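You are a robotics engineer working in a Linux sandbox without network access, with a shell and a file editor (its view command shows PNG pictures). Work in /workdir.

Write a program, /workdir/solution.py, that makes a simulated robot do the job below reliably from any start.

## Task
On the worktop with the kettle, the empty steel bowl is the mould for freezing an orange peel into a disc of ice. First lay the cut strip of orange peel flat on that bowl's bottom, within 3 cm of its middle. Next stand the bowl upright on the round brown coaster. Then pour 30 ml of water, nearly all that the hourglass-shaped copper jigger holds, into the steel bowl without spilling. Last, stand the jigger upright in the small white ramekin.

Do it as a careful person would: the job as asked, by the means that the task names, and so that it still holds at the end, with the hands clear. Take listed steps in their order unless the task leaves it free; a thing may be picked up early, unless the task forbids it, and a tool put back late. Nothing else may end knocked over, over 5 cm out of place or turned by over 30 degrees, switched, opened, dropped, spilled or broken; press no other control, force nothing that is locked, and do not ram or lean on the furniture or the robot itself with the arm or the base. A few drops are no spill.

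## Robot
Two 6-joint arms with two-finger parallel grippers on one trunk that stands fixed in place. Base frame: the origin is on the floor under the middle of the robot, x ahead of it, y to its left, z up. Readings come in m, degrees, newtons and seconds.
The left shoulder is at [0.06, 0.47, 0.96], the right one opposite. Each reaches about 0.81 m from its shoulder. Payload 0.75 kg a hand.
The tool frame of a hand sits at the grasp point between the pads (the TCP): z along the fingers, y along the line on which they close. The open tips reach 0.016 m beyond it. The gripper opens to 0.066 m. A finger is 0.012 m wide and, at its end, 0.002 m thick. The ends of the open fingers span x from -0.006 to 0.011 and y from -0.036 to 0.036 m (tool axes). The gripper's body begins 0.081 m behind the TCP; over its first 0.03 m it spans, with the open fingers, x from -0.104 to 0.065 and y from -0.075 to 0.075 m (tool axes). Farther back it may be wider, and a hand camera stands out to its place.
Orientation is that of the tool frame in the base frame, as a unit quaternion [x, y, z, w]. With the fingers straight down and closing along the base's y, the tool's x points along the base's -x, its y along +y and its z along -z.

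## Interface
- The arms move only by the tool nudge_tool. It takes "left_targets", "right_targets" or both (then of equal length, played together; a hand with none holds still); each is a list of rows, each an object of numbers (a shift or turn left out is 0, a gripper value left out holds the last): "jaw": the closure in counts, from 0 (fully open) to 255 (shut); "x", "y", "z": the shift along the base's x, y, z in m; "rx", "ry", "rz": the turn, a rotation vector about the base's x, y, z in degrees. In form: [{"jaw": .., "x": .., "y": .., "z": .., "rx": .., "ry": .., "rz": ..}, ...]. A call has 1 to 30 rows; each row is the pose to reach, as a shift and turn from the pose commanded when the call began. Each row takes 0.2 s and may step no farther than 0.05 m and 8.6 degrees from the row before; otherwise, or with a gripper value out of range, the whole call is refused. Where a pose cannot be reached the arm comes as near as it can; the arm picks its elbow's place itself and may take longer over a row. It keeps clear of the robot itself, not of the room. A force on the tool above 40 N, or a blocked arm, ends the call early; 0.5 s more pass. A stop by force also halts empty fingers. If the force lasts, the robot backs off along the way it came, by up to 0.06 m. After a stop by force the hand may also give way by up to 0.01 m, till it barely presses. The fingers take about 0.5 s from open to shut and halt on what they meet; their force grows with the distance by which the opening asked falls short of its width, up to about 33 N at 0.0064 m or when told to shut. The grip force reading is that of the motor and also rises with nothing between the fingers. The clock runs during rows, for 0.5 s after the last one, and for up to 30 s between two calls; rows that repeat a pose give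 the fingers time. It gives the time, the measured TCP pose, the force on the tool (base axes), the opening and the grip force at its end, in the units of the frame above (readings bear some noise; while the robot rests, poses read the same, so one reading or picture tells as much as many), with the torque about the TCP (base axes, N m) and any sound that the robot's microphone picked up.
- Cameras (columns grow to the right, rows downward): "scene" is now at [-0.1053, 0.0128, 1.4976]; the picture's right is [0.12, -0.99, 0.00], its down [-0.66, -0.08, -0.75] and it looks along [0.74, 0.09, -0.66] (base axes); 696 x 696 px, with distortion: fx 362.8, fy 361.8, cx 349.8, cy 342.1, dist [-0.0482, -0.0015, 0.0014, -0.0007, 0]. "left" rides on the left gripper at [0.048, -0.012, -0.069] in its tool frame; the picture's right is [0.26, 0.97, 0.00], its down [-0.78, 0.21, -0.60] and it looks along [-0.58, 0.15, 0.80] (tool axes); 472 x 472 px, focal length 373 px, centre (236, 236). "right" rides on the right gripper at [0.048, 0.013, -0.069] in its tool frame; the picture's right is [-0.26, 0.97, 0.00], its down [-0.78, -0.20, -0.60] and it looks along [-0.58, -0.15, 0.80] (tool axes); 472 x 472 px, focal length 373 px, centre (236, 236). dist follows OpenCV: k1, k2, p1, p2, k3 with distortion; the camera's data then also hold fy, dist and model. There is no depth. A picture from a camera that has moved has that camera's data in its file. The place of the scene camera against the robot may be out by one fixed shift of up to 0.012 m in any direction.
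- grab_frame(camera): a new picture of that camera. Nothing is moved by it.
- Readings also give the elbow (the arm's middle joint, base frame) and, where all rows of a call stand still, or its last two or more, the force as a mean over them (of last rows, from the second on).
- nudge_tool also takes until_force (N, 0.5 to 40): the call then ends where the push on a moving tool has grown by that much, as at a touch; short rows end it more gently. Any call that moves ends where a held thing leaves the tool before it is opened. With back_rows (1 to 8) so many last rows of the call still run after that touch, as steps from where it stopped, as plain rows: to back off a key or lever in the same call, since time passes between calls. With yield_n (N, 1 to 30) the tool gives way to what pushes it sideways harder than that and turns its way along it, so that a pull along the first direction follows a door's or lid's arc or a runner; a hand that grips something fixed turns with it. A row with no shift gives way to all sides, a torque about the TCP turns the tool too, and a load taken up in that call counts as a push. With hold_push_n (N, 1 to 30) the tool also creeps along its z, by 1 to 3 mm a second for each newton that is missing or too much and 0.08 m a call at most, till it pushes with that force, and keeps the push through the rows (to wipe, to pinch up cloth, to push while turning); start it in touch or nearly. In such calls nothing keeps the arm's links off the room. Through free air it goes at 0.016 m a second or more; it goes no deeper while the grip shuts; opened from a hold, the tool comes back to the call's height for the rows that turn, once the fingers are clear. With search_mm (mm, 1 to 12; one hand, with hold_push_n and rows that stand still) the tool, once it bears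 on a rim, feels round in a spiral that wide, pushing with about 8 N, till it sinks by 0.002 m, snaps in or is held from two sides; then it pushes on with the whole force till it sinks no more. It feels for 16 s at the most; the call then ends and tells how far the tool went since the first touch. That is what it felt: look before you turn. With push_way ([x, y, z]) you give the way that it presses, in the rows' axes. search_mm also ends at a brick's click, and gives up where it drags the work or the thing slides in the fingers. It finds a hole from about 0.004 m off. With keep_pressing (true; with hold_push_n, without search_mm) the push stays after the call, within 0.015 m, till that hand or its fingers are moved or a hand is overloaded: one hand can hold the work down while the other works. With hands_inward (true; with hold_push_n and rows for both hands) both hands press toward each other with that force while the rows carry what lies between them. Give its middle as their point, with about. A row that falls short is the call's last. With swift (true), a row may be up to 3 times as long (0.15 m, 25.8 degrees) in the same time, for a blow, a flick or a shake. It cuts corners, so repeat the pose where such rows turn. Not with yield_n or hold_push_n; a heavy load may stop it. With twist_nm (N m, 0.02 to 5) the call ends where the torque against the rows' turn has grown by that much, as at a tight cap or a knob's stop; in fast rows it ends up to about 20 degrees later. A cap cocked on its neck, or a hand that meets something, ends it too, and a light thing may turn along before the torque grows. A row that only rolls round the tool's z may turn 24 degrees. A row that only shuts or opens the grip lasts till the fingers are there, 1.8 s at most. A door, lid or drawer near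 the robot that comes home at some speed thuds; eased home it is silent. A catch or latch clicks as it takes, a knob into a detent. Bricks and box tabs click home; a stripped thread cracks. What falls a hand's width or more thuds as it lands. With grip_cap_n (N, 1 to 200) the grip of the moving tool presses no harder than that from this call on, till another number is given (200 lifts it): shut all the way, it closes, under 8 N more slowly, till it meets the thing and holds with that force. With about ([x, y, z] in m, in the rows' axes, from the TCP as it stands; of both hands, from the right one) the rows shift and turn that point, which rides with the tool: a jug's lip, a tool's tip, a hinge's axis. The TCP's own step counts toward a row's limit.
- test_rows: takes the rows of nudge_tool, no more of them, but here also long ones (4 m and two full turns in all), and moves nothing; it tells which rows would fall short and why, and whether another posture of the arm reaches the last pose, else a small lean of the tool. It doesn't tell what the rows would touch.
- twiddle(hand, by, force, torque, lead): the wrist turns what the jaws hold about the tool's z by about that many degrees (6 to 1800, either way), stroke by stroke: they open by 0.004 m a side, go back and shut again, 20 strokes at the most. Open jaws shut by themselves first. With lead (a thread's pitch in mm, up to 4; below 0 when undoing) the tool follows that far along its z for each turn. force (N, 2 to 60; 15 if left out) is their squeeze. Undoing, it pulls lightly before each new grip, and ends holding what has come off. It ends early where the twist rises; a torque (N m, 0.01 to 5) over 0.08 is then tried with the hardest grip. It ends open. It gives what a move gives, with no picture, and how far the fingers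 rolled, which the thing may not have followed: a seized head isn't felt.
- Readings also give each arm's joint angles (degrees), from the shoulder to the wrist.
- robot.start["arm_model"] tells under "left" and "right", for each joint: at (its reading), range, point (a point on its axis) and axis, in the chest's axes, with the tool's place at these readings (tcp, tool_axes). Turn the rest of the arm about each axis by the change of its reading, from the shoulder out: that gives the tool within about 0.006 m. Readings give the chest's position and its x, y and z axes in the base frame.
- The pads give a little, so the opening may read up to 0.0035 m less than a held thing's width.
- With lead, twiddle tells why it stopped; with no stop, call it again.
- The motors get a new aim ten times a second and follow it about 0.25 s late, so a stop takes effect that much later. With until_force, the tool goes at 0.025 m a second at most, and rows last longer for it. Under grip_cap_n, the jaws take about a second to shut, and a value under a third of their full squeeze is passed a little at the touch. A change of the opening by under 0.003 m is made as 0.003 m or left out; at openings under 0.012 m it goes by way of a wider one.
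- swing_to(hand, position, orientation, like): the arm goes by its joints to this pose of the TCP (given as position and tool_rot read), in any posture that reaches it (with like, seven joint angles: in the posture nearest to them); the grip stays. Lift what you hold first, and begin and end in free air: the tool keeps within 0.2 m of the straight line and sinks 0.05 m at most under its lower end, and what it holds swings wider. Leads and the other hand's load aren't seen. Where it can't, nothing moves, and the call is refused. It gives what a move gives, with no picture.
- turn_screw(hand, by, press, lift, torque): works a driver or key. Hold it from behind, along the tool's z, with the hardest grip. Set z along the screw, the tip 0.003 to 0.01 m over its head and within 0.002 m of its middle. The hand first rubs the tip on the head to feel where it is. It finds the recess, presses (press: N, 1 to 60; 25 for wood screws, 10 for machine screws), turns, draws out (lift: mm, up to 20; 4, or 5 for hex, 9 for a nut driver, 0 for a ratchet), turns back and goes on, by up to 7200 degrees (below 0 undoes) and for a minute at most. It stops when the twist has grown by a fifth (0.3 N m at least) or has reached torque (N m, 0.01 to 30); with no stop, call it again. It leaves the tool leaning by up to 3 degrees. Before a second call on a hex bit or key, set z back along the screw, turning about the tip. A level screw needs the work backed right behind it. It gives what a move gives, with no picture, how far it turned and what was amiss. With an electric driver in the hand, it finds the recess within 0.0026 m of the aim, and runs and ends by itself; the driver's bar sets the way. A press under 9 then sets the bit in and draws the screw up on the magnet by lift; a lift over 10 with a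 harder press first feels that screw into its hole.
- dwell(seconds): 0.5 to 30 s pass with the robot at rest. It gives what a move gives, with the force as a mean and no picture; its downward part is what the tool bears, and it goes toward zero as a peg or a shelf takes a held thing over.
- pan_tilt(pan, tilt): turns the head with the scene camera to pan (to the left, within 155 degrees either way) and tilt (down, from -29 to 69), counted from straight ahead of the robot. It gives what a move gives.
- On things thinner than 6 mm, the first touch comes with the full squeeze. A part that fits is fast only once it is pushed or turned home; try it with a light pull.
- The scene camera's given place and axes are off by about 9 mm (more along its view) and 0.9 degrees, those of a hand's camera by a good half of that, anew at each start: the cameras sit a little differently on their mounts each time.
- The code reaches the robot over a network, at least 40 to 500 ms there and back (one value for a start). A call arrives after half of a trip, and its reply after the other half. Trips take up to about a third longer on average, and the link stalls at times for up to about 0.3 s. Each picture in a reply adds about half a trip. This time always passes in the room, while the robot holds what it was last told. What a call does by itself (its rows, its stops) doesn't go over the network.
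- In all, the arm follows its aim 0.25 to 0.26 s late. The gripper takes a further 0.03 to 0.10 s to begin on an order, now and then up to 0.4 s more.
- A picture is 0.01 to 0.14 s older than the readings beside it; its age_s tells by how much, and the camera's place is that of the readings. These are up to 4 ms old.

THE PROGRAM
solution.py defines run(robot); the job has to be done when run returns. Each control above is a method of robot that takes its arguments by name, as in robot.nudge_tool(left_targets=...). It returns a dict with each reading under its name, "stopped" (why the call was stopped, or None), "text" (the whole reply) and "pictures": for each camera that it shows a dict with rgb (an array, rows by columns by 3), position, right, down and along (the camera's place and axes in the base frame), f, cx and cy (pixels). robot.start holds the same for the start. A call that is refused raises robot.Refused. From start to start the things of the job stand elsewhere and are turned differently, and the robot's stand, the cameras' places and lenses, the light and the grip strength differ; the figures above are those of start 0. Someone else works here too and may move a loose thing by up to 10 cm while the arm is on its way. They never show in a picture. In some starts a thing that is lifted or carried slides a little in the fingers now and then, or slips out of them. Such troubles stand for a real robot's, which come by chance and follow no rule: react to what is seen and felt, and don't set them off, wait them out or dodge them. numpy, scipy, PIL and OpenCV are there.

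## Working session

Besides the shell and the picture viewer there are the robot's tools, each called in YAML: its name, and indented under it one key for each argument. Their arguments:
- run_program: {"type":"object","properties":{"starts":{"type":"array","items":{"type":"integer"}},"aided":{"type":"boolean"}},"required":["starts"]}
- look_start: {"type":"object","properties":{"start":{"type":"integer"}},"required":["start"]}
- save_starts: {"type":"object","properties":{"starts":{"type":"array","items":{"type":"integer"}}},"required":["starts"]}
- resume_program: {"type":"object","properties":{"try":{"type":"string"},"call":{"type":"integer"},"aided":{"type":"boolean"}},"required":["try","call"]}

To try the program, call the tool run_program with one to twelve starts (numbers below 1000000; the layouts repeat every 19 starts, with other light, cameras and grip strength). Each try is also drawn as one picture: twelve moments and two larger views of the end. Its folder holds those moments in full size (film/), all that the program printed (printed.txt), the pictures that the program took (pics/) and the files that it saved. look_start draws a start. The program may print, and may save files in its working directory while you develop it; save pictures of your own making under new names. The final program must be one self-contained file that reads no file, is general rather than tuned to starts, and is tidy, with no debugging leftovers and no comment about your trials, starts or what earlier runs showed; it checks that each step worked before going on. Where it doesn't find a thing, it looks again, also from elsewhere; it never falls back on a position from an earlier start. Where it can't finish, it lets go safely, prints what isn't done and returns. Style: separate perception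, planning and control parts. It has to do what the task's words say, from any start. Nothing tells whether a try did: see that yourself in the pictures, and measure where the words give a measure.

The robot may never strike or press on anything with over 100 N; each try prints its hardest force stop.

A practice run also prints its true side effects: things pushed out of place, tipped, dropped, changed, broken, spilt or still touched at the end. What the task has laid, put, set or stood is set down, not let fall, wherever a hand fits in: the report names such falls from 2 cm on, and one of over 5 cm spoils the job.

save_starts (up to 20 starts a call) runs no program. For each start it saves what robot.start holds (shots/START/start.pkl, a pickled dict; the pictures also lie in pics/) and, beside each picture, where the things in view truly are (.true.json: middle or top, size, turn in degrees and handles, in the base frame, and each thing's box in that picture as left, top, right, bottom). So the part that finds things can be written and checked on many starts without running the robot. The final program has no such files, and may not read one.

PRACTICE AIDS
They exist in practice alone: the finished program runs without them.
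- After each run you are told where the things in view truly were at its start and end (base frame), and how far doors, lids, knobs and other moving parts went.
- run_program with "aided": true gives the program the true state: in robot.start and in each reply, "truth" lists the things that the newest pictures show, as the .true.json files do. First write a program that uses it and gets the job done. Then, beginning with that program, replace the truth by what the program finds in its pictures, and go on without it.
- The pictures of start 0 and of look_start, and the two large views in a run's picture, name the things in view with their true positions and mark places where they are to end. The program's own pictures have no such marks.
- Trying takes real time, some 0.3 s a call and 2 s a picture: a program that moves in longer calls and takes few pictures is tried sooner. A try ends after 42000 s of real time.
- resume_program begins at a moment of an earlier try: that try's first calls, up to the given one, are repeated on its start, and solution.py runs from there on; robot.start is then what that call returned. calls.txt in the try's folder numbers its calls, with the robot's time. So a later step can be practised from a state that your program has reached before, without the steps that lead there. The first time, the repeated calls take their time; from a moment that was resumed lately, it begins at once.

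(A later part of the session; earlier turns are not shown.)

View /workdir/runs/047_start608/film.png

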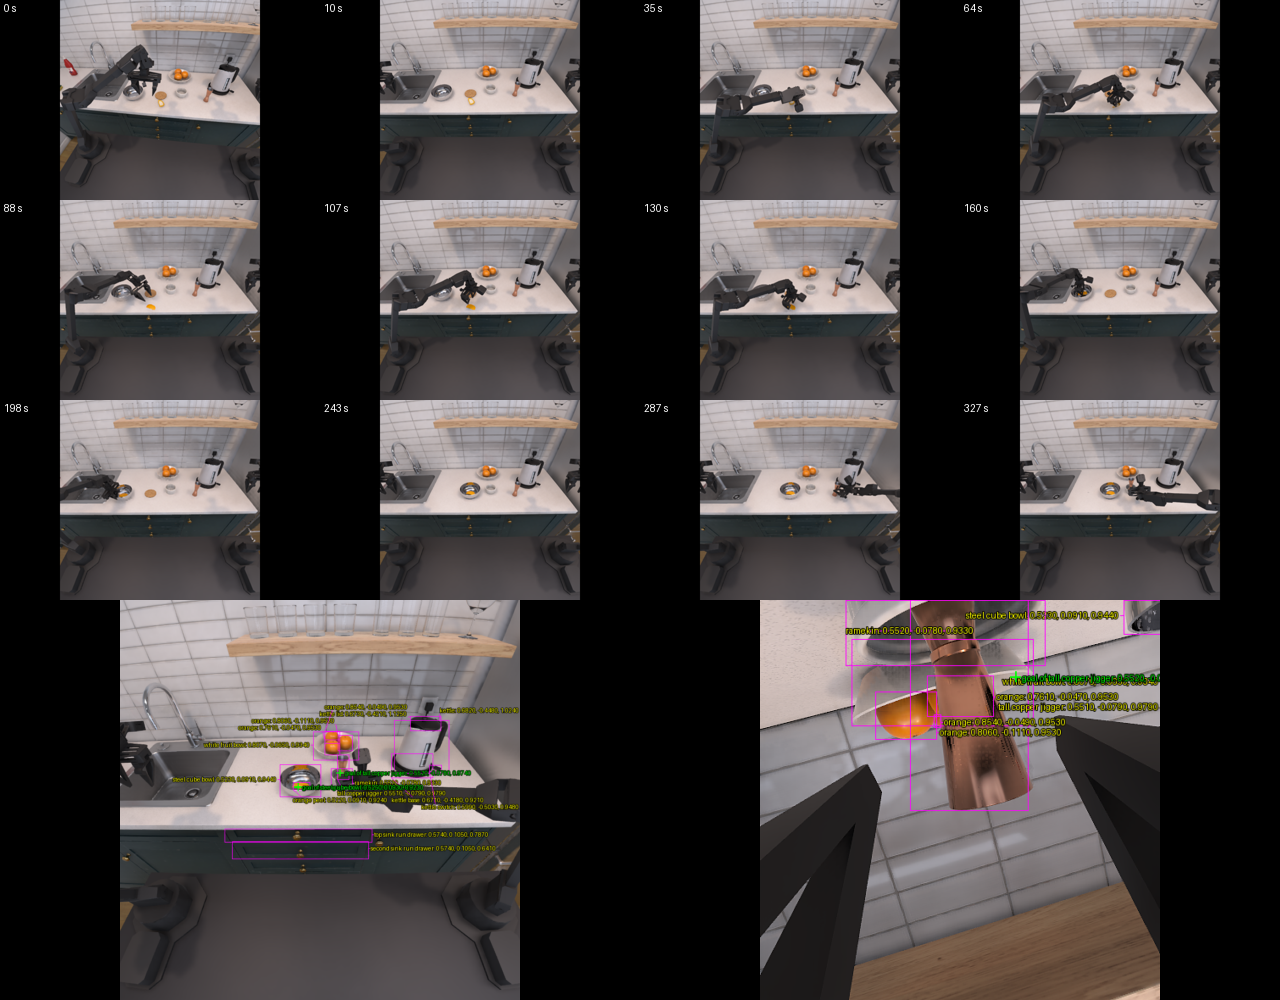

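```bash
cd /workdir && ls && wc -l src/*.py && cat src/b_see.py
```

```text
build.sh
dev
pics
runs
shots
solution.py
src
src_v1
src_v2
start0
summ.py
  194 src/a_head.py
  402 src/b_see.py
  333 src/c_world.py
  388 src/d_plan.py
  189 src/e_arm.py
  504 src/f_job.py
 2010 total
# ======================================================================================================
# Perception: pictures and the shapes in them
# ======================================================================================================

class Lens:
    """Maps between camera axes (right, down, along) and pixels."""

    def __init__(self, data):
        self.focal = np.array([data["f"], data.get("fy", data["f"])])
        self.centre = np.array([data["cx"], data["cy"]]) - 0.5
        self.dist = np.asarray(data.get("dist", np.zeros(5)), float)

    def pixels(self, points):
        depth = np.maximum(points[..., 2], 1e-3)
        x, y = np.clip(points[..., 0] / depth, -2, 2), np.clip(points[..., 1] / depth, -2, 2)
        if self.dist.any():
            k1, k2, p1, p2, k3 = self.dist
            r2 = np.minimum(x * x + y * y, 2.5)
            gain = 1 + r2 * (k1 + r2 * (k2 + r2 * k3))
            x, y = (x * gain + 2 * p1 * x * y + p2 * (r2 + 2 * x * x),
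                    y * gain + p1 * (r2 + 2 * y * y) + 2 * p2 * x * y)
        return np.stack([x, y], -1) * self.focal + self.centre

    def rays(self, pixels):
        flat = (np.asarray(pixels, float).reshape(-1, 1, 2) - self.centre) / self.focal
        flat = cv2.undistortPoints(flat, np.eye(3), self.dist)[:, 0]
        return unit(np.column_stack([flat, np.ones(len(flat))]))


def band(x, low, high, soft):
    """1 between low and high, falling to 0 over `soft` outside."""
    return np.clip(np.minimum(x - low, high - x) / soft + 1, 0, 1)


class Picture:
    """One camera picture as white-balanced log channels, with the camera's best known pose."""

    def __init__(self, data):
        self.lens = Lens(data)
        self.camera = Pose(np.asarray(data["position"], float), Rotation.from_matrix(
            np.column_stack([data["right"], data["down"], data["along"]])).as_matrix())
        self.rgb = np.asarray(data["rgb"])
        log = np.log(cv2.GaussianBlur(self.rgb.astype(np.float32), (0, 0), 0.7) + 10)
        channels = np.dstack([log.mean(2), log[..., 0] - log[..., 1], log[..., 1] - log[..., 2]])
        pale = np.hypot(channels[..., 1], channels[..., 2]) < 0.4
        pale &= channels[..., 0] >= np.percentile(channels[..., 0][pale], 75)
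        self.channels = channels - np.median(channels[pale], axis=0)
        self.hidden = np.zeros(self.rgb.shape[:2], np.uint8)
        self.materials = self._materials()
        self._edge_maps = {}

    def _materials(self):
        light, red, yellow = cv2.split(cv2.GaussianBlur(self.channels, (0, 0), 0.8))
        chroma, hue = np.hypot(red, yellow), np.degrees(np.arctan2(yellow, red))
        return {
            "peel": band(chroma, 0.36, 3, 0.12) * band(hue, 69, 95, 4) * band(light, -2, 1, 0.2),
            "cork": band(chroma, 0.26, 0.65, 0.12) * band(hue, 47, 64, 8) * band(light, -1.2, 0, 0.3),
            "copper": band(chroma, 0.18, 0.7, 0.1) * band(hue, 15, 42, 8),
            "fruit": band(chroma, 0.75, 3, 0.15) * band(hue, 35, 66, 4) * band(light, -1.3, 1, 0.2),
            "steel": band(chroma, 0, 0.25, 0.15) * band(light, -4, -0.4, 0.25),
            "china": band(chroma, 0, 0.09, 0.06) * band(light, -0.6, 0.15, 0.2),
            "black": band(chroma, 0, 0.25, 0.15) * band(light, -4, -1.1, 0.3),
        }

    def project(self, points):
        return self.lens.pixels(self.camera.to_inner(points))

    def on_level(self, pixels, z):
        """Where the rays through these pixels meet the level plane at height z."""
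        rays = self.lens.rays(pixels) @ self.camera.R.T
        return self.camera.p + rays * ((z - self.camera.p[2]) / np.minimum(rays[:, 2:], -1e-3))

    def pixels_per_metre(self, point):
        return self.lens.focal[0] / max(self.camera.to_inner(point)[2], 0.03)

    def hide(self, pixels, margin):
        """Marks the convex hull of these pixels as covered by something else."""
        hull = cv2.convexHull(np.round(pixels).astype(np.int32))
        cv2.fillConvexPoly(self.hidden, hull, 1)
        cv2.polylines(self.hidden, [hull], True, 1, int(2 * margin + 1))

    def look_up(self, image, pixels):
        """Values of an image of any size at these pixels of the picture."""
        zoom = image.shape[1] / self.rgb.shape[1]
        at = ((pixels + 0.5) * zoom).astype(int)
        return image[np.clip(at[..., 1], 0, image.shape[0] - 1), np.clip(at[..., 0], 0, image.shape[1] - 1)]

    def shows(self, pixels):
        inside = ((pixels > 2) & (pixels < np.array(self.rgb.shape[1::-1]) - 3)).all(-1)
        return inside & (self.look_up(self.hidden, pixels) == 0)

    def edge_map(self, zoom, weights, faint):
        """Edge directions as doubled-angle vectors, of length near 1 where the contrast is over `faint`."""
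        key = (round(zoom, 1), weights, faint)
        if key not in self._edge_maps:
            small = cv2.resize(self.channels * np.float32(weights), None, fx=key[0], fy=key[0],
                               interpolation=cv2.INTER_AREA)
            gx, gy = (cv2.Sobel(small, cv2.CV_32F, dx, 1 - dx) / 4 for dx in (1, 0))
            xx, yy, xy = (gx * gx).sum(2), (gy * gy).sum(2), (gx * gy).sum(2)
            doubled = np.dstack([xx - yy, 2 * xy]) / (xx + yy + faint ** 2)[..., None]
            self._edge_maps[key] = cv2.GaussianBlur(doubled, (0, 0), 0.9)
        return self._edge_maps[key]

    def edges_near(self, pixels, normals, reach, weights, faint):
        """Offset along each normal to the clearest edge within `reach` pixels, and whether there is one."""
        steps = np.arange(-reach - 1.0, reach + 1.01, 0.5)
        sideways = np.linspace(-1, 1, 5) * (1.5 + reach / 6)
        tangents = normals[:, ::-1] * [-1, 1]
        at = (pixels[:, None, None] + steps[:, None, None] * normals[:, None, None]
              + sideways[:, None] * tangents[:, None, None])
        strength = 0
        for channel, weight in enumerate(weights):
            if weight:
                profile = map_coordinates(self.channels[..., channel], [at[..., 1], at[..., 0]],
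                                          order=1, mode="nearest").mean(2)
                strength = strength + (weight * (profile[:, 4:] - profile[:, :-4])) ** 2
        strength, steps = np.sqrt(strength), steps[2:-2]
        peak = (strength[:, 1:-1] >= strength[:, :-2]) & (strength[:, 1:-1] > strength[:, 2:])
        merit = peak * np.sqrt(strength[:, 1:-1]) * np.exp(-0.5 * (steps[1:-1] / reach) ** 2)
        best, rows = merit.argmax(1) + 1, np.arange(len(pixels))
        before, here, after = (strength[rows, best + k] for k in (-1, 0, 1))
        offsets = steps[best] + 0.25 * (after - before) / np.maximum(2 * here - before - after, 1e-6)
        return offsets, (merit.max(1) > 0) & (here > faint) & (np.abs(offsets) <= reach)


class Shape:
    """A thing that is round about its own z axis, with its origin in the middle of its foot.

    profile: (height, radius) from foot to top.  rings: (height, radius) of circles that show as edges.
    sides: height ranges whose outline shows as an edge.  probes: (height, radius) of circles on which
    `material` is seen.  weights: of the picture's channels for its edges.  grain: step of a search.
    """

    def __init__(self, profile, rings, sides, probes, material, weights, faint, grain):
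        self.heights, self.radii = np.array(profile).T
        self.rings, self.sides, self.probes = rings, sides, probes
        self.material, self.weights, self.faint, self.grain = material, weights, faint, grain
        self.height, self.radius = self.heights[-1], self.radii.max()

    def radius_at(self, height):
        return np.interp(height, self.heights, self.radii)

    @staticmethod
    def circle(height, radius, count):
        angles = np.linspace(0, 2 * np.pi, count, endpoint=False)
        return np.column_stack([radius * np.cos(angles), radius * np.sin(angles), np.full(count, height)])

    def surface(self, count=12):
        return np.vstack([self.circle(h, r, count) for h, r in zip(self.heights, self.radii)])

    def _unhidden(self, points, eye):
        way = unit(eye - points)[:, None] * np.linspace(0.004, 0.13, 33)[:, None] + points[:, None]
        within = np.hypot(way[..., 0], way[..., 1]) < self.radius_at(way[..., 2]) - 0.0008
        return ~(within & (way[..., 2] > 0) & (way[..., 2] < self.height)).any(1)

    def outline(self, eye, spacing):
        """Points and tangents of the edges that are seen from `eye`, all in the thing's own frame."""
        points, tangents = [], []
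        for height, radius in self.rings:
            ring = self.circle(height, radius, int(2 * np.pi * radius / spacing))
            points.append(ring)
            tangents.append(np.cross(UP, ring) / radius)
        for (low, high), side in itertools.product(self.sides, (-1, 1)):
            h = np.arange(low, high, spacing * 0.6)
            r = self.radius_at(h)
            slope = (self.radius_at(h + 1e-4) - r) / 1e-4
            cosine = (r - slope * (h - eye[2])) / np.hypot(*eye[:2])
            angle = np.arctan2(eye[1], eye[0]) + side * np.arccos(np.clip(cosine, -1, 1))
            x, y, real = np.cos(angle), np.sin(angle), np.abs(cosine) < 0.95
            points.append(np.column_stack([r * x, r * y, h])[real])
            tangents.append(unit(np.column_stack([slope * x, slope * y, np.ones(len(h))]))[real])
        points, tangents = np.vstack(points), np.vstack(tangents)
        seen = self._unhidden(points, eye)
        return points[seen], tangents[seen]

    def probe_points(self):
        return np.vstack([self.circle(h, r, 12) for h, r in self.probes])


SHAPES = {
    "bowl": Shape([(0, 0.045), (0.008, 0.062), (0.022, 0.074), (0.04, 0.079), (0.055, 0.081)],
                  rings=[(0.055, 0.081)], sides=[], probes=[(0.055, 0.072), (0.055, 0.045)],
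                  material="steel", weights=(1, 0, 0), faint=0.09, grain=0.005),
    "coaster": Shape([(0, 0.05), (0.006, 0.05)], rings=[(0.004, 0.05)], sides=[],
                     probes=[(0.006, 0.042), (0.006, 0.022)],
                     material="cork", weights=(0.4, 2, 2), faint=0.15, grain=0.004),
    "ramekin": Shape([(0, 0.041), (0.04, 0.0443), (0.046, 0.0448)],
                     rings=[(0.046, 0.041), (0.045, 0.0448), (0.001, 0.041)], sides=[(0.006, 0.04)],
                     probes=[(0.046, 0.03), (0.02, 0.035)],
                     material="china", weights=(1, 0, 0), faint=0.03, grain=0.003),
    "jigger": Shape([(0, 0.0195), (0.0467, 0.0107), (0.0507, 0.0107), (0.121, 0.0225)],
                    rings=[(0.121, 0.0225), (0, 0.0195)], sides=[(0.003, 0.044), (0.054, 0.119)],
                    probes=[(0.012, 0.013), (0.03, 0.01), (0.065, 0.01), (0.085, 0.012)],
                    material="copper", weights=(0.6, 2, 2), faint=0.12, grain=0.003),
    "kettle": Shape([(0, 0.0895), (0.02, 0.0895), (0.021, 0.078), (0.06, 0.076), (0.215, 0.06)],
                    rings=[(0.001, 0.0895), (0.215, 0.06)], sides=[(0.07, 0.19)], probes=[(0.012, 0.086), (0.218, 0.03)],
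                    material="black", weights=(1, 0, 0), faint=0.15, grain=0.008),
}
FLOORS = {"bowl": 0.003, "coaster": 0.006, "ramekin": 0.008}     # height at which they bear other things

Sighting = namedtuple("Sighting", "pose middle covariance quality share")


def projected_edges(picture, points, tangents):
    pixels = picture.project(points)
    along = unit(picture.project(points + 0.0005 * tangents) - pixels)
    return pixels, along[..., ::-1] * [1, -1]


def material_share(picture, shape, points):
    pixels = picture.project(points)
    shown = picture.shows(pixels)
    share = (picture.look_up(picture.materials[shape.material], pixels) * shown).sum(-1)
    return np.minimum(1, 1.6 * share / np.maximum(shown.sum(-1), 3))


def likely_feet(picture, shape, foot, reach, lifts, count):
    """The places within `reach` of `foot` at which the standing shape matches best, as (merit, foot)."""
    points, tangents = shape.outline(picture.camera.p - foot, 0.2 * shape.radius)
    axis = np.arange(-reach, reach + 1e-6, shape.grain)
    feet = foot + np.stack(np.meshgrid(axis, axis, lifts, indexing="ij"), -1)
    colour = material_share(picture, shape, feet[..., None, :] + shape.probe_points()[::2])
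    hopeful = colour > 0.4
    if not hopeful.any():
        return []
    pixels, normals = projected_edges(picture, feet[hopeful][:, None] + points, tangents)
    zoom = np.clip(1.6 / (shape.grain * picture.pixels_per_metre(foot)), 0.1, 1)
    edges = picture.look_up(picture.edge_map(zoom, shape.weights, shape.faint), pixels)
    x, y = normals[..., 0], normals[..., 1]
    shown = picture.shows(pixels)
    agreement = ((edges[..., 0] * (x * x - y * y) + edges[..., 1] * 2 * x * y) * shown).sum(1)
    merit = np.zeros(colour.shape)
    merit[hopeful] = colour[hopeful] * agreement / (shown.sum(1) + 0.2 * len(points))
    peaks = (merit == maximum_filter(merit, (5, 5, 2 * len(lifts)))) & (merit > 0.08)
    return sorted(zip(merit[peaks], feet[peaks]), key=lambda pair: -pair[0])[:count]


def fit_shape(picture, shape, start, slack, reach):
    """Moves the shape from pose `start` onto the picture's edges that lie within `reach` (m) of its own.

    slack: how far it may shift (3 values) and tilt (2 values, about its own x and y).  The Sighting tells
    the pose, the middle of the edges with its covariance, how well they match and what share is in view.
    """
    def moved(change):
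        change = change * slack
        pivot = UP * shape.height / 2
        tilt = start.R @ turn([change[3], change[4], 0])
        return Pose(start.to_outer(pivot) + change[:3] - tilt @ pivot, tilt)

    slack, change = np.asarray(slack, float), np.zeros(5)
    scale = picture.pixels_per_metre(start.to_outer(UP * shape.height / 2))
    fine = max(2.0, 0.0012 * scale)
    for window in np.geomspace(max(reach * scale, 1.5 * fine), fine, 5):
        pose = moved(change)
        points, tangents = shape.outline(pose.to_inner(picture.camera.p), max(0.06 * shape.radius, 2.5 / scale))
        pixels, normals = projected_edges(picture, pose.to_outer(points), tangents @ pose.R.T)
        shown = picture.shows(pixels)
        offsets, found = picture.edges_near(pixels, normals, window, shape.weights, shape.faint)
        used = shown & found
        if used.sum() < 12:
            return None
        targets = (pixels + normals * offsets[:, None])[used]
        noise = max(0.3 * window, 0.6)

        def misses(trial):
            return ((picture.project(moved(trial).to_outer(points[used])) - targets) * normals[used]).sum(1)

        for _ in range(3):
            miss = misses(change)
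            slopes = np.column_stack([(misses(change + 1e-3 * e) - miss) / 1e-3 for e in np.eye(5)])
            trust = min(1, 16 / len(points)) / noise ** 2 / (1 + (miss / noise) ** 2)
            stiffness = (slopes.T * trust) @ slopes + np.eye(5)
            change = change - np.linalg.solve(stiffness, (slopes.T * trust) @ miss + change)
    pose = moved(change)
    matched = np.exp(-0.5 * (misses(change) / (0.5 * fine)) ** 2).sum() / shown.sum()
    quality = matched * material_share(picture, shape, pose.to_outer(shape.probe_points()))
    covariance = (np.linalg.inv(stiffness) * np.outer(slack, slack))[:3, :3]
    return Sighting(pose, points[used, 2].mean(), covariance, float(quality), shown.mean())


def find_shape(picture, shape, feet, reach, lifts=(0.0,)):
    """The best Sighting of the standing shape within `reach` of any of `feet`, or None."""
    guesses = [guess for foot in feet for guess in likely_feet(picture, shape, foot, reach, lifts, 3)]
    best, best_merit = None, 0
    for merit, foot in sorted(guesses, key=lambda pair: -pair[0])[:3]:
        seen = fit_shape(picture, shape, standing(foot), [0.03, 0.03, 0.02, 1.5, 1.5], 1.3 * shape.grain)
        if seen and merit * seen.quality > best_merit:
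            best, best_merit = seen, merit * seen.quality
    return best and (best, best_merit)


def straight_edges(picture):
    """Long straight edges as normals of their planes through the camera, mid rays and lengths in pixels."""
    grey = cv2.cvtColor(picture.rgb, cv2.COLOR_RGB2GRAY)
    grey = np.clip(grey * (200 / max(np.percentile(grey, 85), 40)), 0, 255).astype(np.uint8)
    found = cv2.createLineSegmentDetector().detect(grey)[0]
    ends = np.zeros((0, 2, 2)) if found is None else found.reshape(-1, 2, 2).astype(float)
    lengths = np.linalg.norm(ends[:, 0] - ends[:, 1], axis=1)
    keep = (lengths > 25) & picture.shows(ends.mean(1))
    keep &= picture.shows(0.85 * ends + 0.15 * ends[:, ::-1]).all(1)
    if not keep.any():
        return np.zeros((0, 3)), np.zeros((0, 3)), np.zeros(0)
    first, last = picture.lens.rays(ends[keep, 0]), picture.lens.rays(ends[keep, 1])
    return unit(np.cross(first, last)), unit(first + last), lengths[keep]


def locate_fingers(picture, width):
    """Shift by which the fingers lie off their place, for a picture posed in the tool frame, or None."""
    points, tangents = [], []
    for side in (-1, 1):
        corner = finger_corners(width, side)
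        for a, b, end, count in ((1, 5, 0.35, 10), (0, 2, 0.88, 6), (2, 6, 0.75, 14)):
            part = np.linspace(0.12 * end, end, count)[:, None]
            points.append(corner[a] + (corner[b] - corner[a]) * part)
            tangents.append(np.tile(unit(corner[b] - corner[a]), (count, 1)))
    points, tangents = np.vstack(points), np.vstack(tangents)
    across = np.arange(-0.016, 0.0161, 0.001)
    grid = np.stack(np.meshgrid(across, across, np.arange(-0.027, 0.0271, 0.003)), -1).reshape(-1, 3)
    grid = grid @ picture.camera.R.T
    pixels, normals = projected_edges(picture, points + grid[:, None], tangents)
    edges = picture.look_up(picture.edge_map(0.3, (1, 0, 0), 0.3), pixels)
    x, y = normals[..., 0], normals[..., 1]
    shift = grid[(edges[..., 0] * (x * x - y * y) + edges[..., 1] * 2 * x * y).sum(1).argmax()]
    for window in (9, 5, 3):
        pixels, normals = projected_edges(picture, points + shift, tangents)
        offsets, found = picture.edges_near(pixels, normals, window, (1, 0, 0), 0.3)
        targets = pixels + normals * offsets[:, None]
        fit = least_squares(lambda s: ((picture.project(points + s) - targets) * normals).sum(1) * found,
                            shift, loss="cauchy", f_scale=window / 4, x_scale=1e-3)
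        shift = fit.x
    return shift if np.mean(found & (np.abs(fit.fun) < 1.2)) > 0.55 else None


Patch = namedtuple("Patch", "middle outline whole")


def find_patches(picture, material, z):
    """The patches of a material as convex outlines on the level z, with their areas, largest first."""
    mask = ((picture.materials[material] > 0.5) & (picture.hidden == 0)).astype(np.uint8)
    labels = cv2.connectedComponents(mask)[1]
    for label in 1 + np.flatnonzero(np.bincount(labels.ravel())[1:] > 30):
        red = picture.rgb[..., 0][labels == label]
        mask[labels == label] = red > 0.6 * np.percentile(red, 80)      # leaves out a mirror image in steel
    mask = cv2.morphologyEx(mask, cv2.MORPH_CLOSE, np.ones((3, 3), np.uint8))
    patches = []
    for contour in cv2.findContours(mask, cv2.RETR_EXTERNAL, cv2.CHAIN_APPROX_NONE)[0]:
        if len(contour) < 20:
            continue
        outline = picture.on_level(cv2.convexHull(contour)[:, 0], z)
        moments = cv2.moments(np.float32(1000 * outline[:, :2]))
        if moments["m00"] > 0:
            middle = np.array([moments["m10"], moments["m01"]]) / moments["m00"] / 1000
            fringe = contour + 3 * np.array([[1, 0], [-1, 0], [0, 1], [0, -1]])
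            whole = picture.shows(fringe).all(1).mean() > 0.93
            patches.append((moments["m00"] / 1e6, Patch(at_height(middle, z), outline, whole)))
    return sorted(patches, key=lambda pair: -pair[0])


def long_axis(patch):
    """Heading across which a patch is narrowest, towards its more pointed end, and its width there."""
    headings = np.arange(-90, 90, 2.0)
    widths = np.array([np.ptp(patch.outline @ level(h + 90)) for h in headings])
    axis = headings[gaussian_filter1d(widths, 4, mode="wrap").argmin()]
    along = (patch.outline - patch.middle) @ level(axis)
    return axis + 180 * (along.max() < -along.min()), widths.min()


def share_around(picture, patch, scale, material):
    """Share of a material along the outline of a patch, when that is scaled about its middle."""
    pixels = picture.project(patch.middle + scale * (patch.outline - patch.middle))
    return picture.look_up(picture.materials[material], pixels).mean()


def find_peel(picture, near, reach):
    """The Patch of the peel within `reach` of the point `near`, or None."""
    for area, patch in find_patches(picture, "peel", near[2]):
        length = 2 * np.linalg.norm(patch.outline - patch.middle, axis=1).max()
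        if (0.0016 < area < 0.0036 and length < 0.095 and gap(patch.middle, near) < reach
                and long_axis(patch)[1] > 0.034 and share_around(picture, patch, 1.3, "fruit") < 0.15):
            return patch
    return None


JIGGER_BOTTOM, JIGGER_WALL = 0.0507, 0.0007


def water_height(picture, pose, lowest, highest):
    """Height of the water in the jigger at `pose` above its foot, or None if no clear line is seen in that range."""
    shape, eye = SHAPES["jigger"], pose.to_inner(picture.camera.p)
    away = np.array([level(heading(-eye) + a) for a in np.linspace(-65, 65, 40)])
    heights = np.arange(0.088, 0.1195, 0.00025)
    rings = (shape.radius_at(heights) - JIGGER_WALL)[:, None, None] * away + heights[:, None, None] * UP
    pixels = picture.project(pose.to_outer(rings))
    wall = np.dstack([map_coordinates(picture.channels[..., k], [pixels[..., 1], pixels[..., 0]], order=1)
                      for k in range(3)])
    step = np.linalg.norm(gaussian_filter1d(wall, 1.5, axis=0, order=1), axis=2)
    line = np.sqrt(step).mean(1)
    best = np.where((heights > lowest) & (heights < highest), line, 0).argmax()
    peak = line[best] == line[best - 3:best + 4].max()
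    return heights[best] if peak and line[best] > 1.3 * np.median(line) else None
```

```bash
cd /workdir && cat src/c_world.py
```

```text
# ======================================================================================================
# Perception: what is known of the things, the cameras and the joints
# ======================================================================================================

THINGS = ("peel", "bowl", "coaster", "jigger", "ramekin")
JOINT_SLOP = np.array([0.12, 0.2, 0.2, 0.5, 0.5, 0.6])      # share of a joint's error that varies with posture
Load = namedtuple("Load", "name pose")                      # a held thing and its pose in the tool frame


class World:
    """A Kalman filter over the errors of cameras and joints and the places of the things."""

    def __init__(self):
        spreads = {"room": [1.0], "scene camera": [0.012] * 3 + [1.0] * 3}
        for side in SHOULDERS:
            spreads[side + " camera"] = [0.007] * 3 + [0.55] * 3
            spreads[side + " joints"] = [0.7, 0.8, 0.8, 2, 2, 3]
            spreads[side + " slop"] = list(JOINT_SLOP)
        spreads.update({name: [1.0, 1.0] for name in THINGS})
        ends = np.cumsum([len(spread) for spread in spreads.values()])
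        self.slots = {key: np.arange(end - len(spreads[key]), end) for key, end in zip(spreads, ends)}
        self.state = np.zeros(ends[-1])
        self.covariance = np.diag(np.concatenate(list(spreads.values())) ** 2)
        self.known = set()          # things whose place on the worktop is known
        self.fixtures = {}          # other obstacles, as (foot, radius, height)
        self.loads = {side: None for side in SHOULDERS}
        self.peel_axis, self.peel_width, self.skin_up = 0.0, 0.0, False

    def foot(self, name, state=None):
        return at_height((self.state if state is None else state)[self.slots[name]], self.floor_under(name))

    def floor_under(self, name):
        bearers = {"peel": ("bowl", "coaster"), "bowl": ("coaster",), "jigger": ("ramekin", "coaster")}
        for bearer in bearers.get(name, ()):
            apart = gap(self.state[self.slots[name]], self.state[self.slots[bearer]])
            if bearer in self.known and apart < SHAPES[bearer].radius:
                return self.floor_under(bearer) + FLOORS[bearer]
        return TOP

    def put(self, name, place, spread):
        self._blur(name, 0, spread)
        self.state[self.slots[name]] = place[:2]
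        self.known.add(name)

    def joint_errors(self, side, state=None):
        state = self.state if state is None else state
        return state[self.slots[side + " joints"]] + state[self.slots[side + " slop"]]

    def arm_moved(self, side, degrees):
        keep = np.exp(-degrees / 40)
        self._blur(side + " slop", keep, JOINT_SLOP * np.sqrt(1 - keep ** 2))

    def head_moved(self):
        self._blur("scene camera", 1, [0.005] * 3 + [0.5] * 3)

    def _blur(self, key, keep, spread):
        slot = self.slots[key]
        self.state[slot] *= keep
        self.covariance[slot] *= keep
        self.covariance[:, slot] *= keep
        self.covariance[slot, slot] += np.square(spread)

    def _slopes(self, keys, function, state):
        value = function(state)
        slopes = np.zeros((len(value), len(state)))
        for index in np.concatenate([self.slots[key] for key in keys]):
            nudged = state.copy()
            nudged[index] += 1e-4
            slopes[:, index] = (function(nudged) - value) / 1e-4
        return value, slopes

    def foresee(self, keys, function):
        """Value and covariance of a function of the state that depends on these slots."""
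        value, slopes = self._slopes(keys, function, self.state)
        return value, slopes @ self.covariance @ slopes.T

    def surprise(self, keys, misses):
        value, spread = self.foresee(keys, misses)
        return float(np.sqrt(value @ np.linalg.solve(spread + np.eye(len(value)), value)))

    def correct(self, keys, misses, softness=(None, None)):
        """Takes in a measurement; misses(state) is counted in its standard deviations.

        There is one pass for each softness: the size from which on a miss counts as an outlier.
        """
        state = self.state
        for soft in softness:
            value, slopes = self._slopes(keys, misses, state)
            noise = np.ones(len(value)) if soft is None else 1 + (value / soft) ** 2
            spread = slopes @ self.covariance @ slopes.T + np.diag(noise)
            gain = np.linalg.solve(spread, slopes @ self.covariance).T
            state = self.state + gain @ (slopes @ (state - self.state) - value)
        covariance = self.covariance - gain @ slopes @ self.covariance
        self.state, self.covariance = state, (covariance + covariance.T) / 2


class View:
    """A picture that is tied to the World: it is posed by the World's state and corrects it."""

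    WORKTOP = [(x, y) for x in (0.33, 0.53, 0.73) for y in (-0.4, -0.2, 0.0, 0.2, 0.4)]

    def __init__(self, picture, world, camera, mount):
        self.picture, self.world, self.camera, self.mount = picture, world, camera, mount
        self.carrier = picture.camera @ mount.inverse()
        self.keys = [camera + " camera"]
        if camera in SHOULDERS:
            self.keys += [camera + " joints", camera + " slop"]
            self.joints = joints_for(camera, self.carrier)
        self.sightings = {}
        self.repose()

    def mount_at(self, state):
        error = state[self.world.slots[self.camera + " camera"]]
        return Pose(error[:3], turn(error[3:])) @ self.mount

    def camera_at(self, state):
        if self.camera not in SHOULDERS:
            return self.carrier @ self.mount_at(state)
        return tool_pose(self.camera, self.joints + self.world.joint_errors(self.camera, state)) @ self.mount_at(state)

    def repose(self):
        self.picture.camera = self.camera_at(self.world.state)

    def hide(self, points, margin):
        if self.picture.camera.to_inner(points)[:, 2].min() > 0.005:
            self.picture.hide(self.picture.project(points), margin)

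    def use_fingers(self, width):
        """Corrects the hand camera's mount by where the fingers show; tells whether they were found."""
        mount = self.picture.camera = self.mount_at(self.world.state)
        shift = locate_fingers(self.picture, width)
        if shift is not None:
            seen = mount.to_inner(shift)

            def misses(state):
                return (self.mount_at(state).to_inner(np.zeros(3)) - seen) / 0.001

            if self.world.surprise(self.keys[:1], misses) < 5:
                self.world.correct(self.keys[:1], misses)
        self.repose()
        return shift is not None

    def use_straight_edges(self):
        """Corrects the camera's turn by the edges that run along the room's axes."""
        normals, mids, lengths = straight_edges(self.picture)
        keys = self.keys + ["room"]

        def slants(state):
            axes = about_z(state[self.world.slots["room"][0]]) @ self.camera_at(state).R
            return normals @ axes.T / np.sqrt(1.05 - (mids @ axes.T) ** 2)

        if len(lengths) < 2:
            return
        slant, spread = self.world.foresee(keys, lambda state: slants(state).ravel())
        noise = 0.004 + 0.35 / lengths
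        doubt = np.sqrt(np.diag(spread)).reshape(-1, 3)
        off = np.abs(slant).reshape(-1, 3) / np.hypot(doubt, noise[:, None])
        rows = np.flatnonzero((off.min(1) < 3) & (np.sort(off, axis=1)[:, 1] > 3))
        axes = off.argmin(1)[rows]
        if len(rows) >= 2 and (len(rows) >= 6 or doubt[rows, axes].max() < 0.025):
            noise = noise[rows] * np.sqrt(np.maximum(1, np.bincount(axes)[axes] / 10))
            self.world.correct(keys, lambda state: slants(state)[rows, axes] / noise, (4, 2, 1, 1))
            self.repose()

    def _points(self, name):
        foot = self.world.foot(name)
        return foot + (Shape.circle(0.005, 0.03, 8) if name == "peel" else SHAPES[name].surface())

    def _share_shown(self, name):
        points = self._points(name)
        return (self.picture.shows(self.picture.project(points))
                & (self.picture.camera.to_inner(points)[:, 2] > 0.02)).mean()

    def _measure(self, name, feet, reach, lifts, least):
        """A point of the thing as (its place, its height over the foot, its covariance), or None."""
        if name == "peel":
            patch = find_peel(self.picture, feet[0] + UP * 0.005, reach if len(feet) == 1 else 0.6)
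            if not (patch and patch.whole):
                return None
            way = patch.middle - self.picture.camera.p
            if self.camera in SHOULDERS or name not in self.world.known:
                self.world.peel_axis, self.world.peel_width = long_axis(patch)
                self.world.skin_up = share_around(self.picture, patch, 0.35, "peel") > 0.5
            return patch.middle, 0.005, np.outer(way, way) * 0.2 ** 2 + np.eye(3) * 0.0015 ** 2
        found = find_shape(self.picture, SHAPES[name], feet, reach, lifts)
        if not found or found[1] < least or found[0].quality < 0.3:
            return None
        if found[0].share < (0.12 if reach < 0.06 and found[0].quality > 0.85 else 0.2):
            return None
        seen = self.sightings[name] = found[0]
        if any(gap(seen.pose.p, foot) < radius for foot, radius, _ in self.world.fixtures.values()):
            return None
        return seen.pose.to_outer(UP * seen.middle), seen.middle, seen.covariance

    def _take_in(self, name, point, height, covariance):
        """Corrects the World by a measured point; only a clear sighting may tell it that a thing has moved."""
        camera, keys = self.picture.camera, self.keys + [name]
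        seen = camera.to_inner(point)
        covariance = (camera.R.T @ covariance @ camera.R + np.outer(seen, seen) * 0.012 ** 2
                      + np.eye(3) * (0.0007 + 0.002 * seen[2]) ** 2)
        whiten = np.linalg.inv(np.linalg.cholesky(covariance))

        def misses(state):
            return whiten @ (self.camera_at(state).to_inner(self.world.foot(name, state) + UP * height) - seen)

        if name not in self.world.known or self.world.surprise(keys, misses) > 4:
            sighting = self.sightings.get(name)
            if sighting and name in self.world.known and sighting.quality * min(sighting.share, 0.5) < 0.25:
                return False
            self.world.put(name, point, 0.1)
            if self.world.surprise(keys, misses) > 3:
                whiten = whiten / self.world.surprise(keys, misses)
        self.world.correct(keys, misses)
        self.repose()
        return True

    def _spot(self, name, wanted):
        """Looks for one thing: at its place, then round about, and on the whole worktop if it is lost."""
        found = None
        if name in self.world.known:
            foot, shown = self.world.foot(name), self._share_shown(name)
            _, spread = self.world.foresee(self.keys + [name],
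                                           lambda state: self.camera_at(state).to_inner(self.world.foot(name, state)))
            reach = np.clip(2.5 * np.sqrt(np.trace(spread)), 0.012, 0.05)
            lifts = np.arange(-1, 1.1, 0.5) * reach / 2 if reach > 0.02 else (0.0,)
            if shown > 0.15:
                found = self._measure(name, [foot], reach + 0.01 * (name == "peel"), lifts, 0.1)
            if not found and (wanted or shown > 0.7):
                found = self._measure(name, [foot], 0.125, (0.0,), 0.2)
        elif wanted:
            feet = sorted((at_height(spot, TOP) for spot in self.WORKTOP), key=lambda foot: gap(foot, (0.5, 0)))
            found = self._measure(name, feet, 0.1, (-0.01, 0.01), 0.17)
        return bool(found) and self._take_in(name, *found)

    def spot_things(self, wanted):
        """Takes in all things that show, the nearest first, and returns their names."""
        def distance(name):
            if name not in self.world.known:
                return 0 if name == "peel" else 10
            top = self._points(name)[:, 2].max()
            nested = 0.06 * (name in ("peel", "jigger"))
            return np.linalg.norm(at_height(self.world.foot(name), top) - self.picture.camera.p) - nested

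        seen = set()
        for name in sorted(THINGS, key=distance):
            if self._spot(name, name in wanted):
                seen.add(name)
                if name != "peel":
                    self.hide(self._points(name), 1)
        return seen

    def spot_fixtures(self):
        feet = [at_height(spot, TOP) for spot in self.WORKTOP + [(0.53, -0.6), (0.73, -0.6)]]
        kettle = find_shape(self.picture, SHAPES["kettle"], feet, 0.1)
        if kettle and kettle[1] > 0.08:
            self.world.fixtures["kettle"] = (kettle[0].pose.p, 0.11, 0.25)
        fruit = [patch.middle for area, patch in find_patches(self.picture, "fruit", TOP + 0.06)
                 if area > 0.004 and np.linalg.norm(patch.middle[:2]) < 1.1]
        if fruit:
            self.world.fixtures["fruit"] = (at_height(fruit[0], TOP), 0.115, 0.09)


class Eyes:
    """Takes pictures and brings the World up to date with them."""

    def __init__(self, link, world):
        self.link, self.world = link, world
        self.mounts = {}
        self.finger_checks = {side: 0 for side in SHOULDERS}

    def view(self, camera):
        """A new View in which the robot and what it holds are marked as hidden."""
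        picture = Picture(self.link.picture(camera))
        if camera not in SHOULDERS:
            view = View(picture, self.world, camera, Pose(np.zeros(3), picture.camera.R))
            for side in SHOULDERS:
                elbow, wrist, tool = arm_chain(side, self.true_joints(side))
                for part in [link_points(SHOULDERS[side], elbow), link_points(elbow, wrist)]:
                    view.hide(part, 2)
                for part in GRIPPER_PARTS:
                    view.hide(tool.to_outer(part), 2)
        else:
            if camera not in self.mounts:
                self.mounts[camera] = self.link.pose(camera).inverse() @ picture.camera
            view = View(picture, self.world, camera, self.mounts[camera])
            if self.finger_checks[camera] < 3 and self.link.width(camera) > 0.045 and not self.world.loads[camera]:
                self.finger_checks[camera] += view.use_fingers(self.link.width(camera))
        for side in [camera] if camera in SHOULDERS else SHOULDERS:
            tool = tool_pose(side, self.true_joints(side))
            for finger in (-1, 1):
                view.hide(tool.to_outer(finger_corners(self.link.width(side), finger)), 6 if side == camera else 2)
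        return view

    def true_joints(self, side):
        return joints_for(side, self.link.pose(side)) + self.world.joint_errors(side)

    def look(self, camera, *wanted):
        """Looks at all things, and harder for the wanted ones; returns the View and the names of those seen."""
        view = self.view(camera)
        for side, load in self.world.loads.items():
            if load and camera in (side, "scene"):
                self._check_load(view, side, load)
        if camera not in SHOULDERS:
            view.use_straight_edges()
        seen = view.spot_things(wanted)
        if camera in SHOULDERS:
            view.use_straight_edges()
        return view, seen

    def peel_between_fingers(self, side):
        picture = self.view(side).picture
        spots = box_points((0.008, 0.034), (-0.015, 0.015), (TIP - 0.006, TIP + 0.006))
        pixels = picture.project(tool_pose(side, self.true_joints(side)).to_outer(spots))
        return picture.look_up(np.maximum(picture.materials["peel"], picture.materials["fruit"]), pixels).mean() > 0.15

    def _check_load(self, view, side, load):
        """Follows a held thing that has slid in the fingers, and marks it as hidden."""
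        tool = tool_pose(side, self.true_joints(side))
        if load.name == "peel":
            view.hide((tool @ load.pose).to_outer(box_points((-0.035, 0.035), (-0.025, 0.025), (0, 0.01))), 3)
            return
        shape, pose = SHAPES[load.name], tool @ load.pose
        seen = None
        if load.name == "jigger" and view.camera == side:
            seen = fit_shape(view.picture, shape, pose, [0.003] * 3 + [3, 5], 0.004)
        elif load.name == "bowl" and view.camera == "scene":
            seen = fit_shape(view.picture, shape, pose, [0.01, 0.01, 0.002, 3, 3], 0.015)
        if seen and seen.quality > (0.2 if load.name == "jigger" else 0.6):
            pose = seen.pose
            self.world.loads[side] = Load(load.name, tool.inverse() @ pose)
        view.hide(pose.to_outer(shape.surface()), 3)
```

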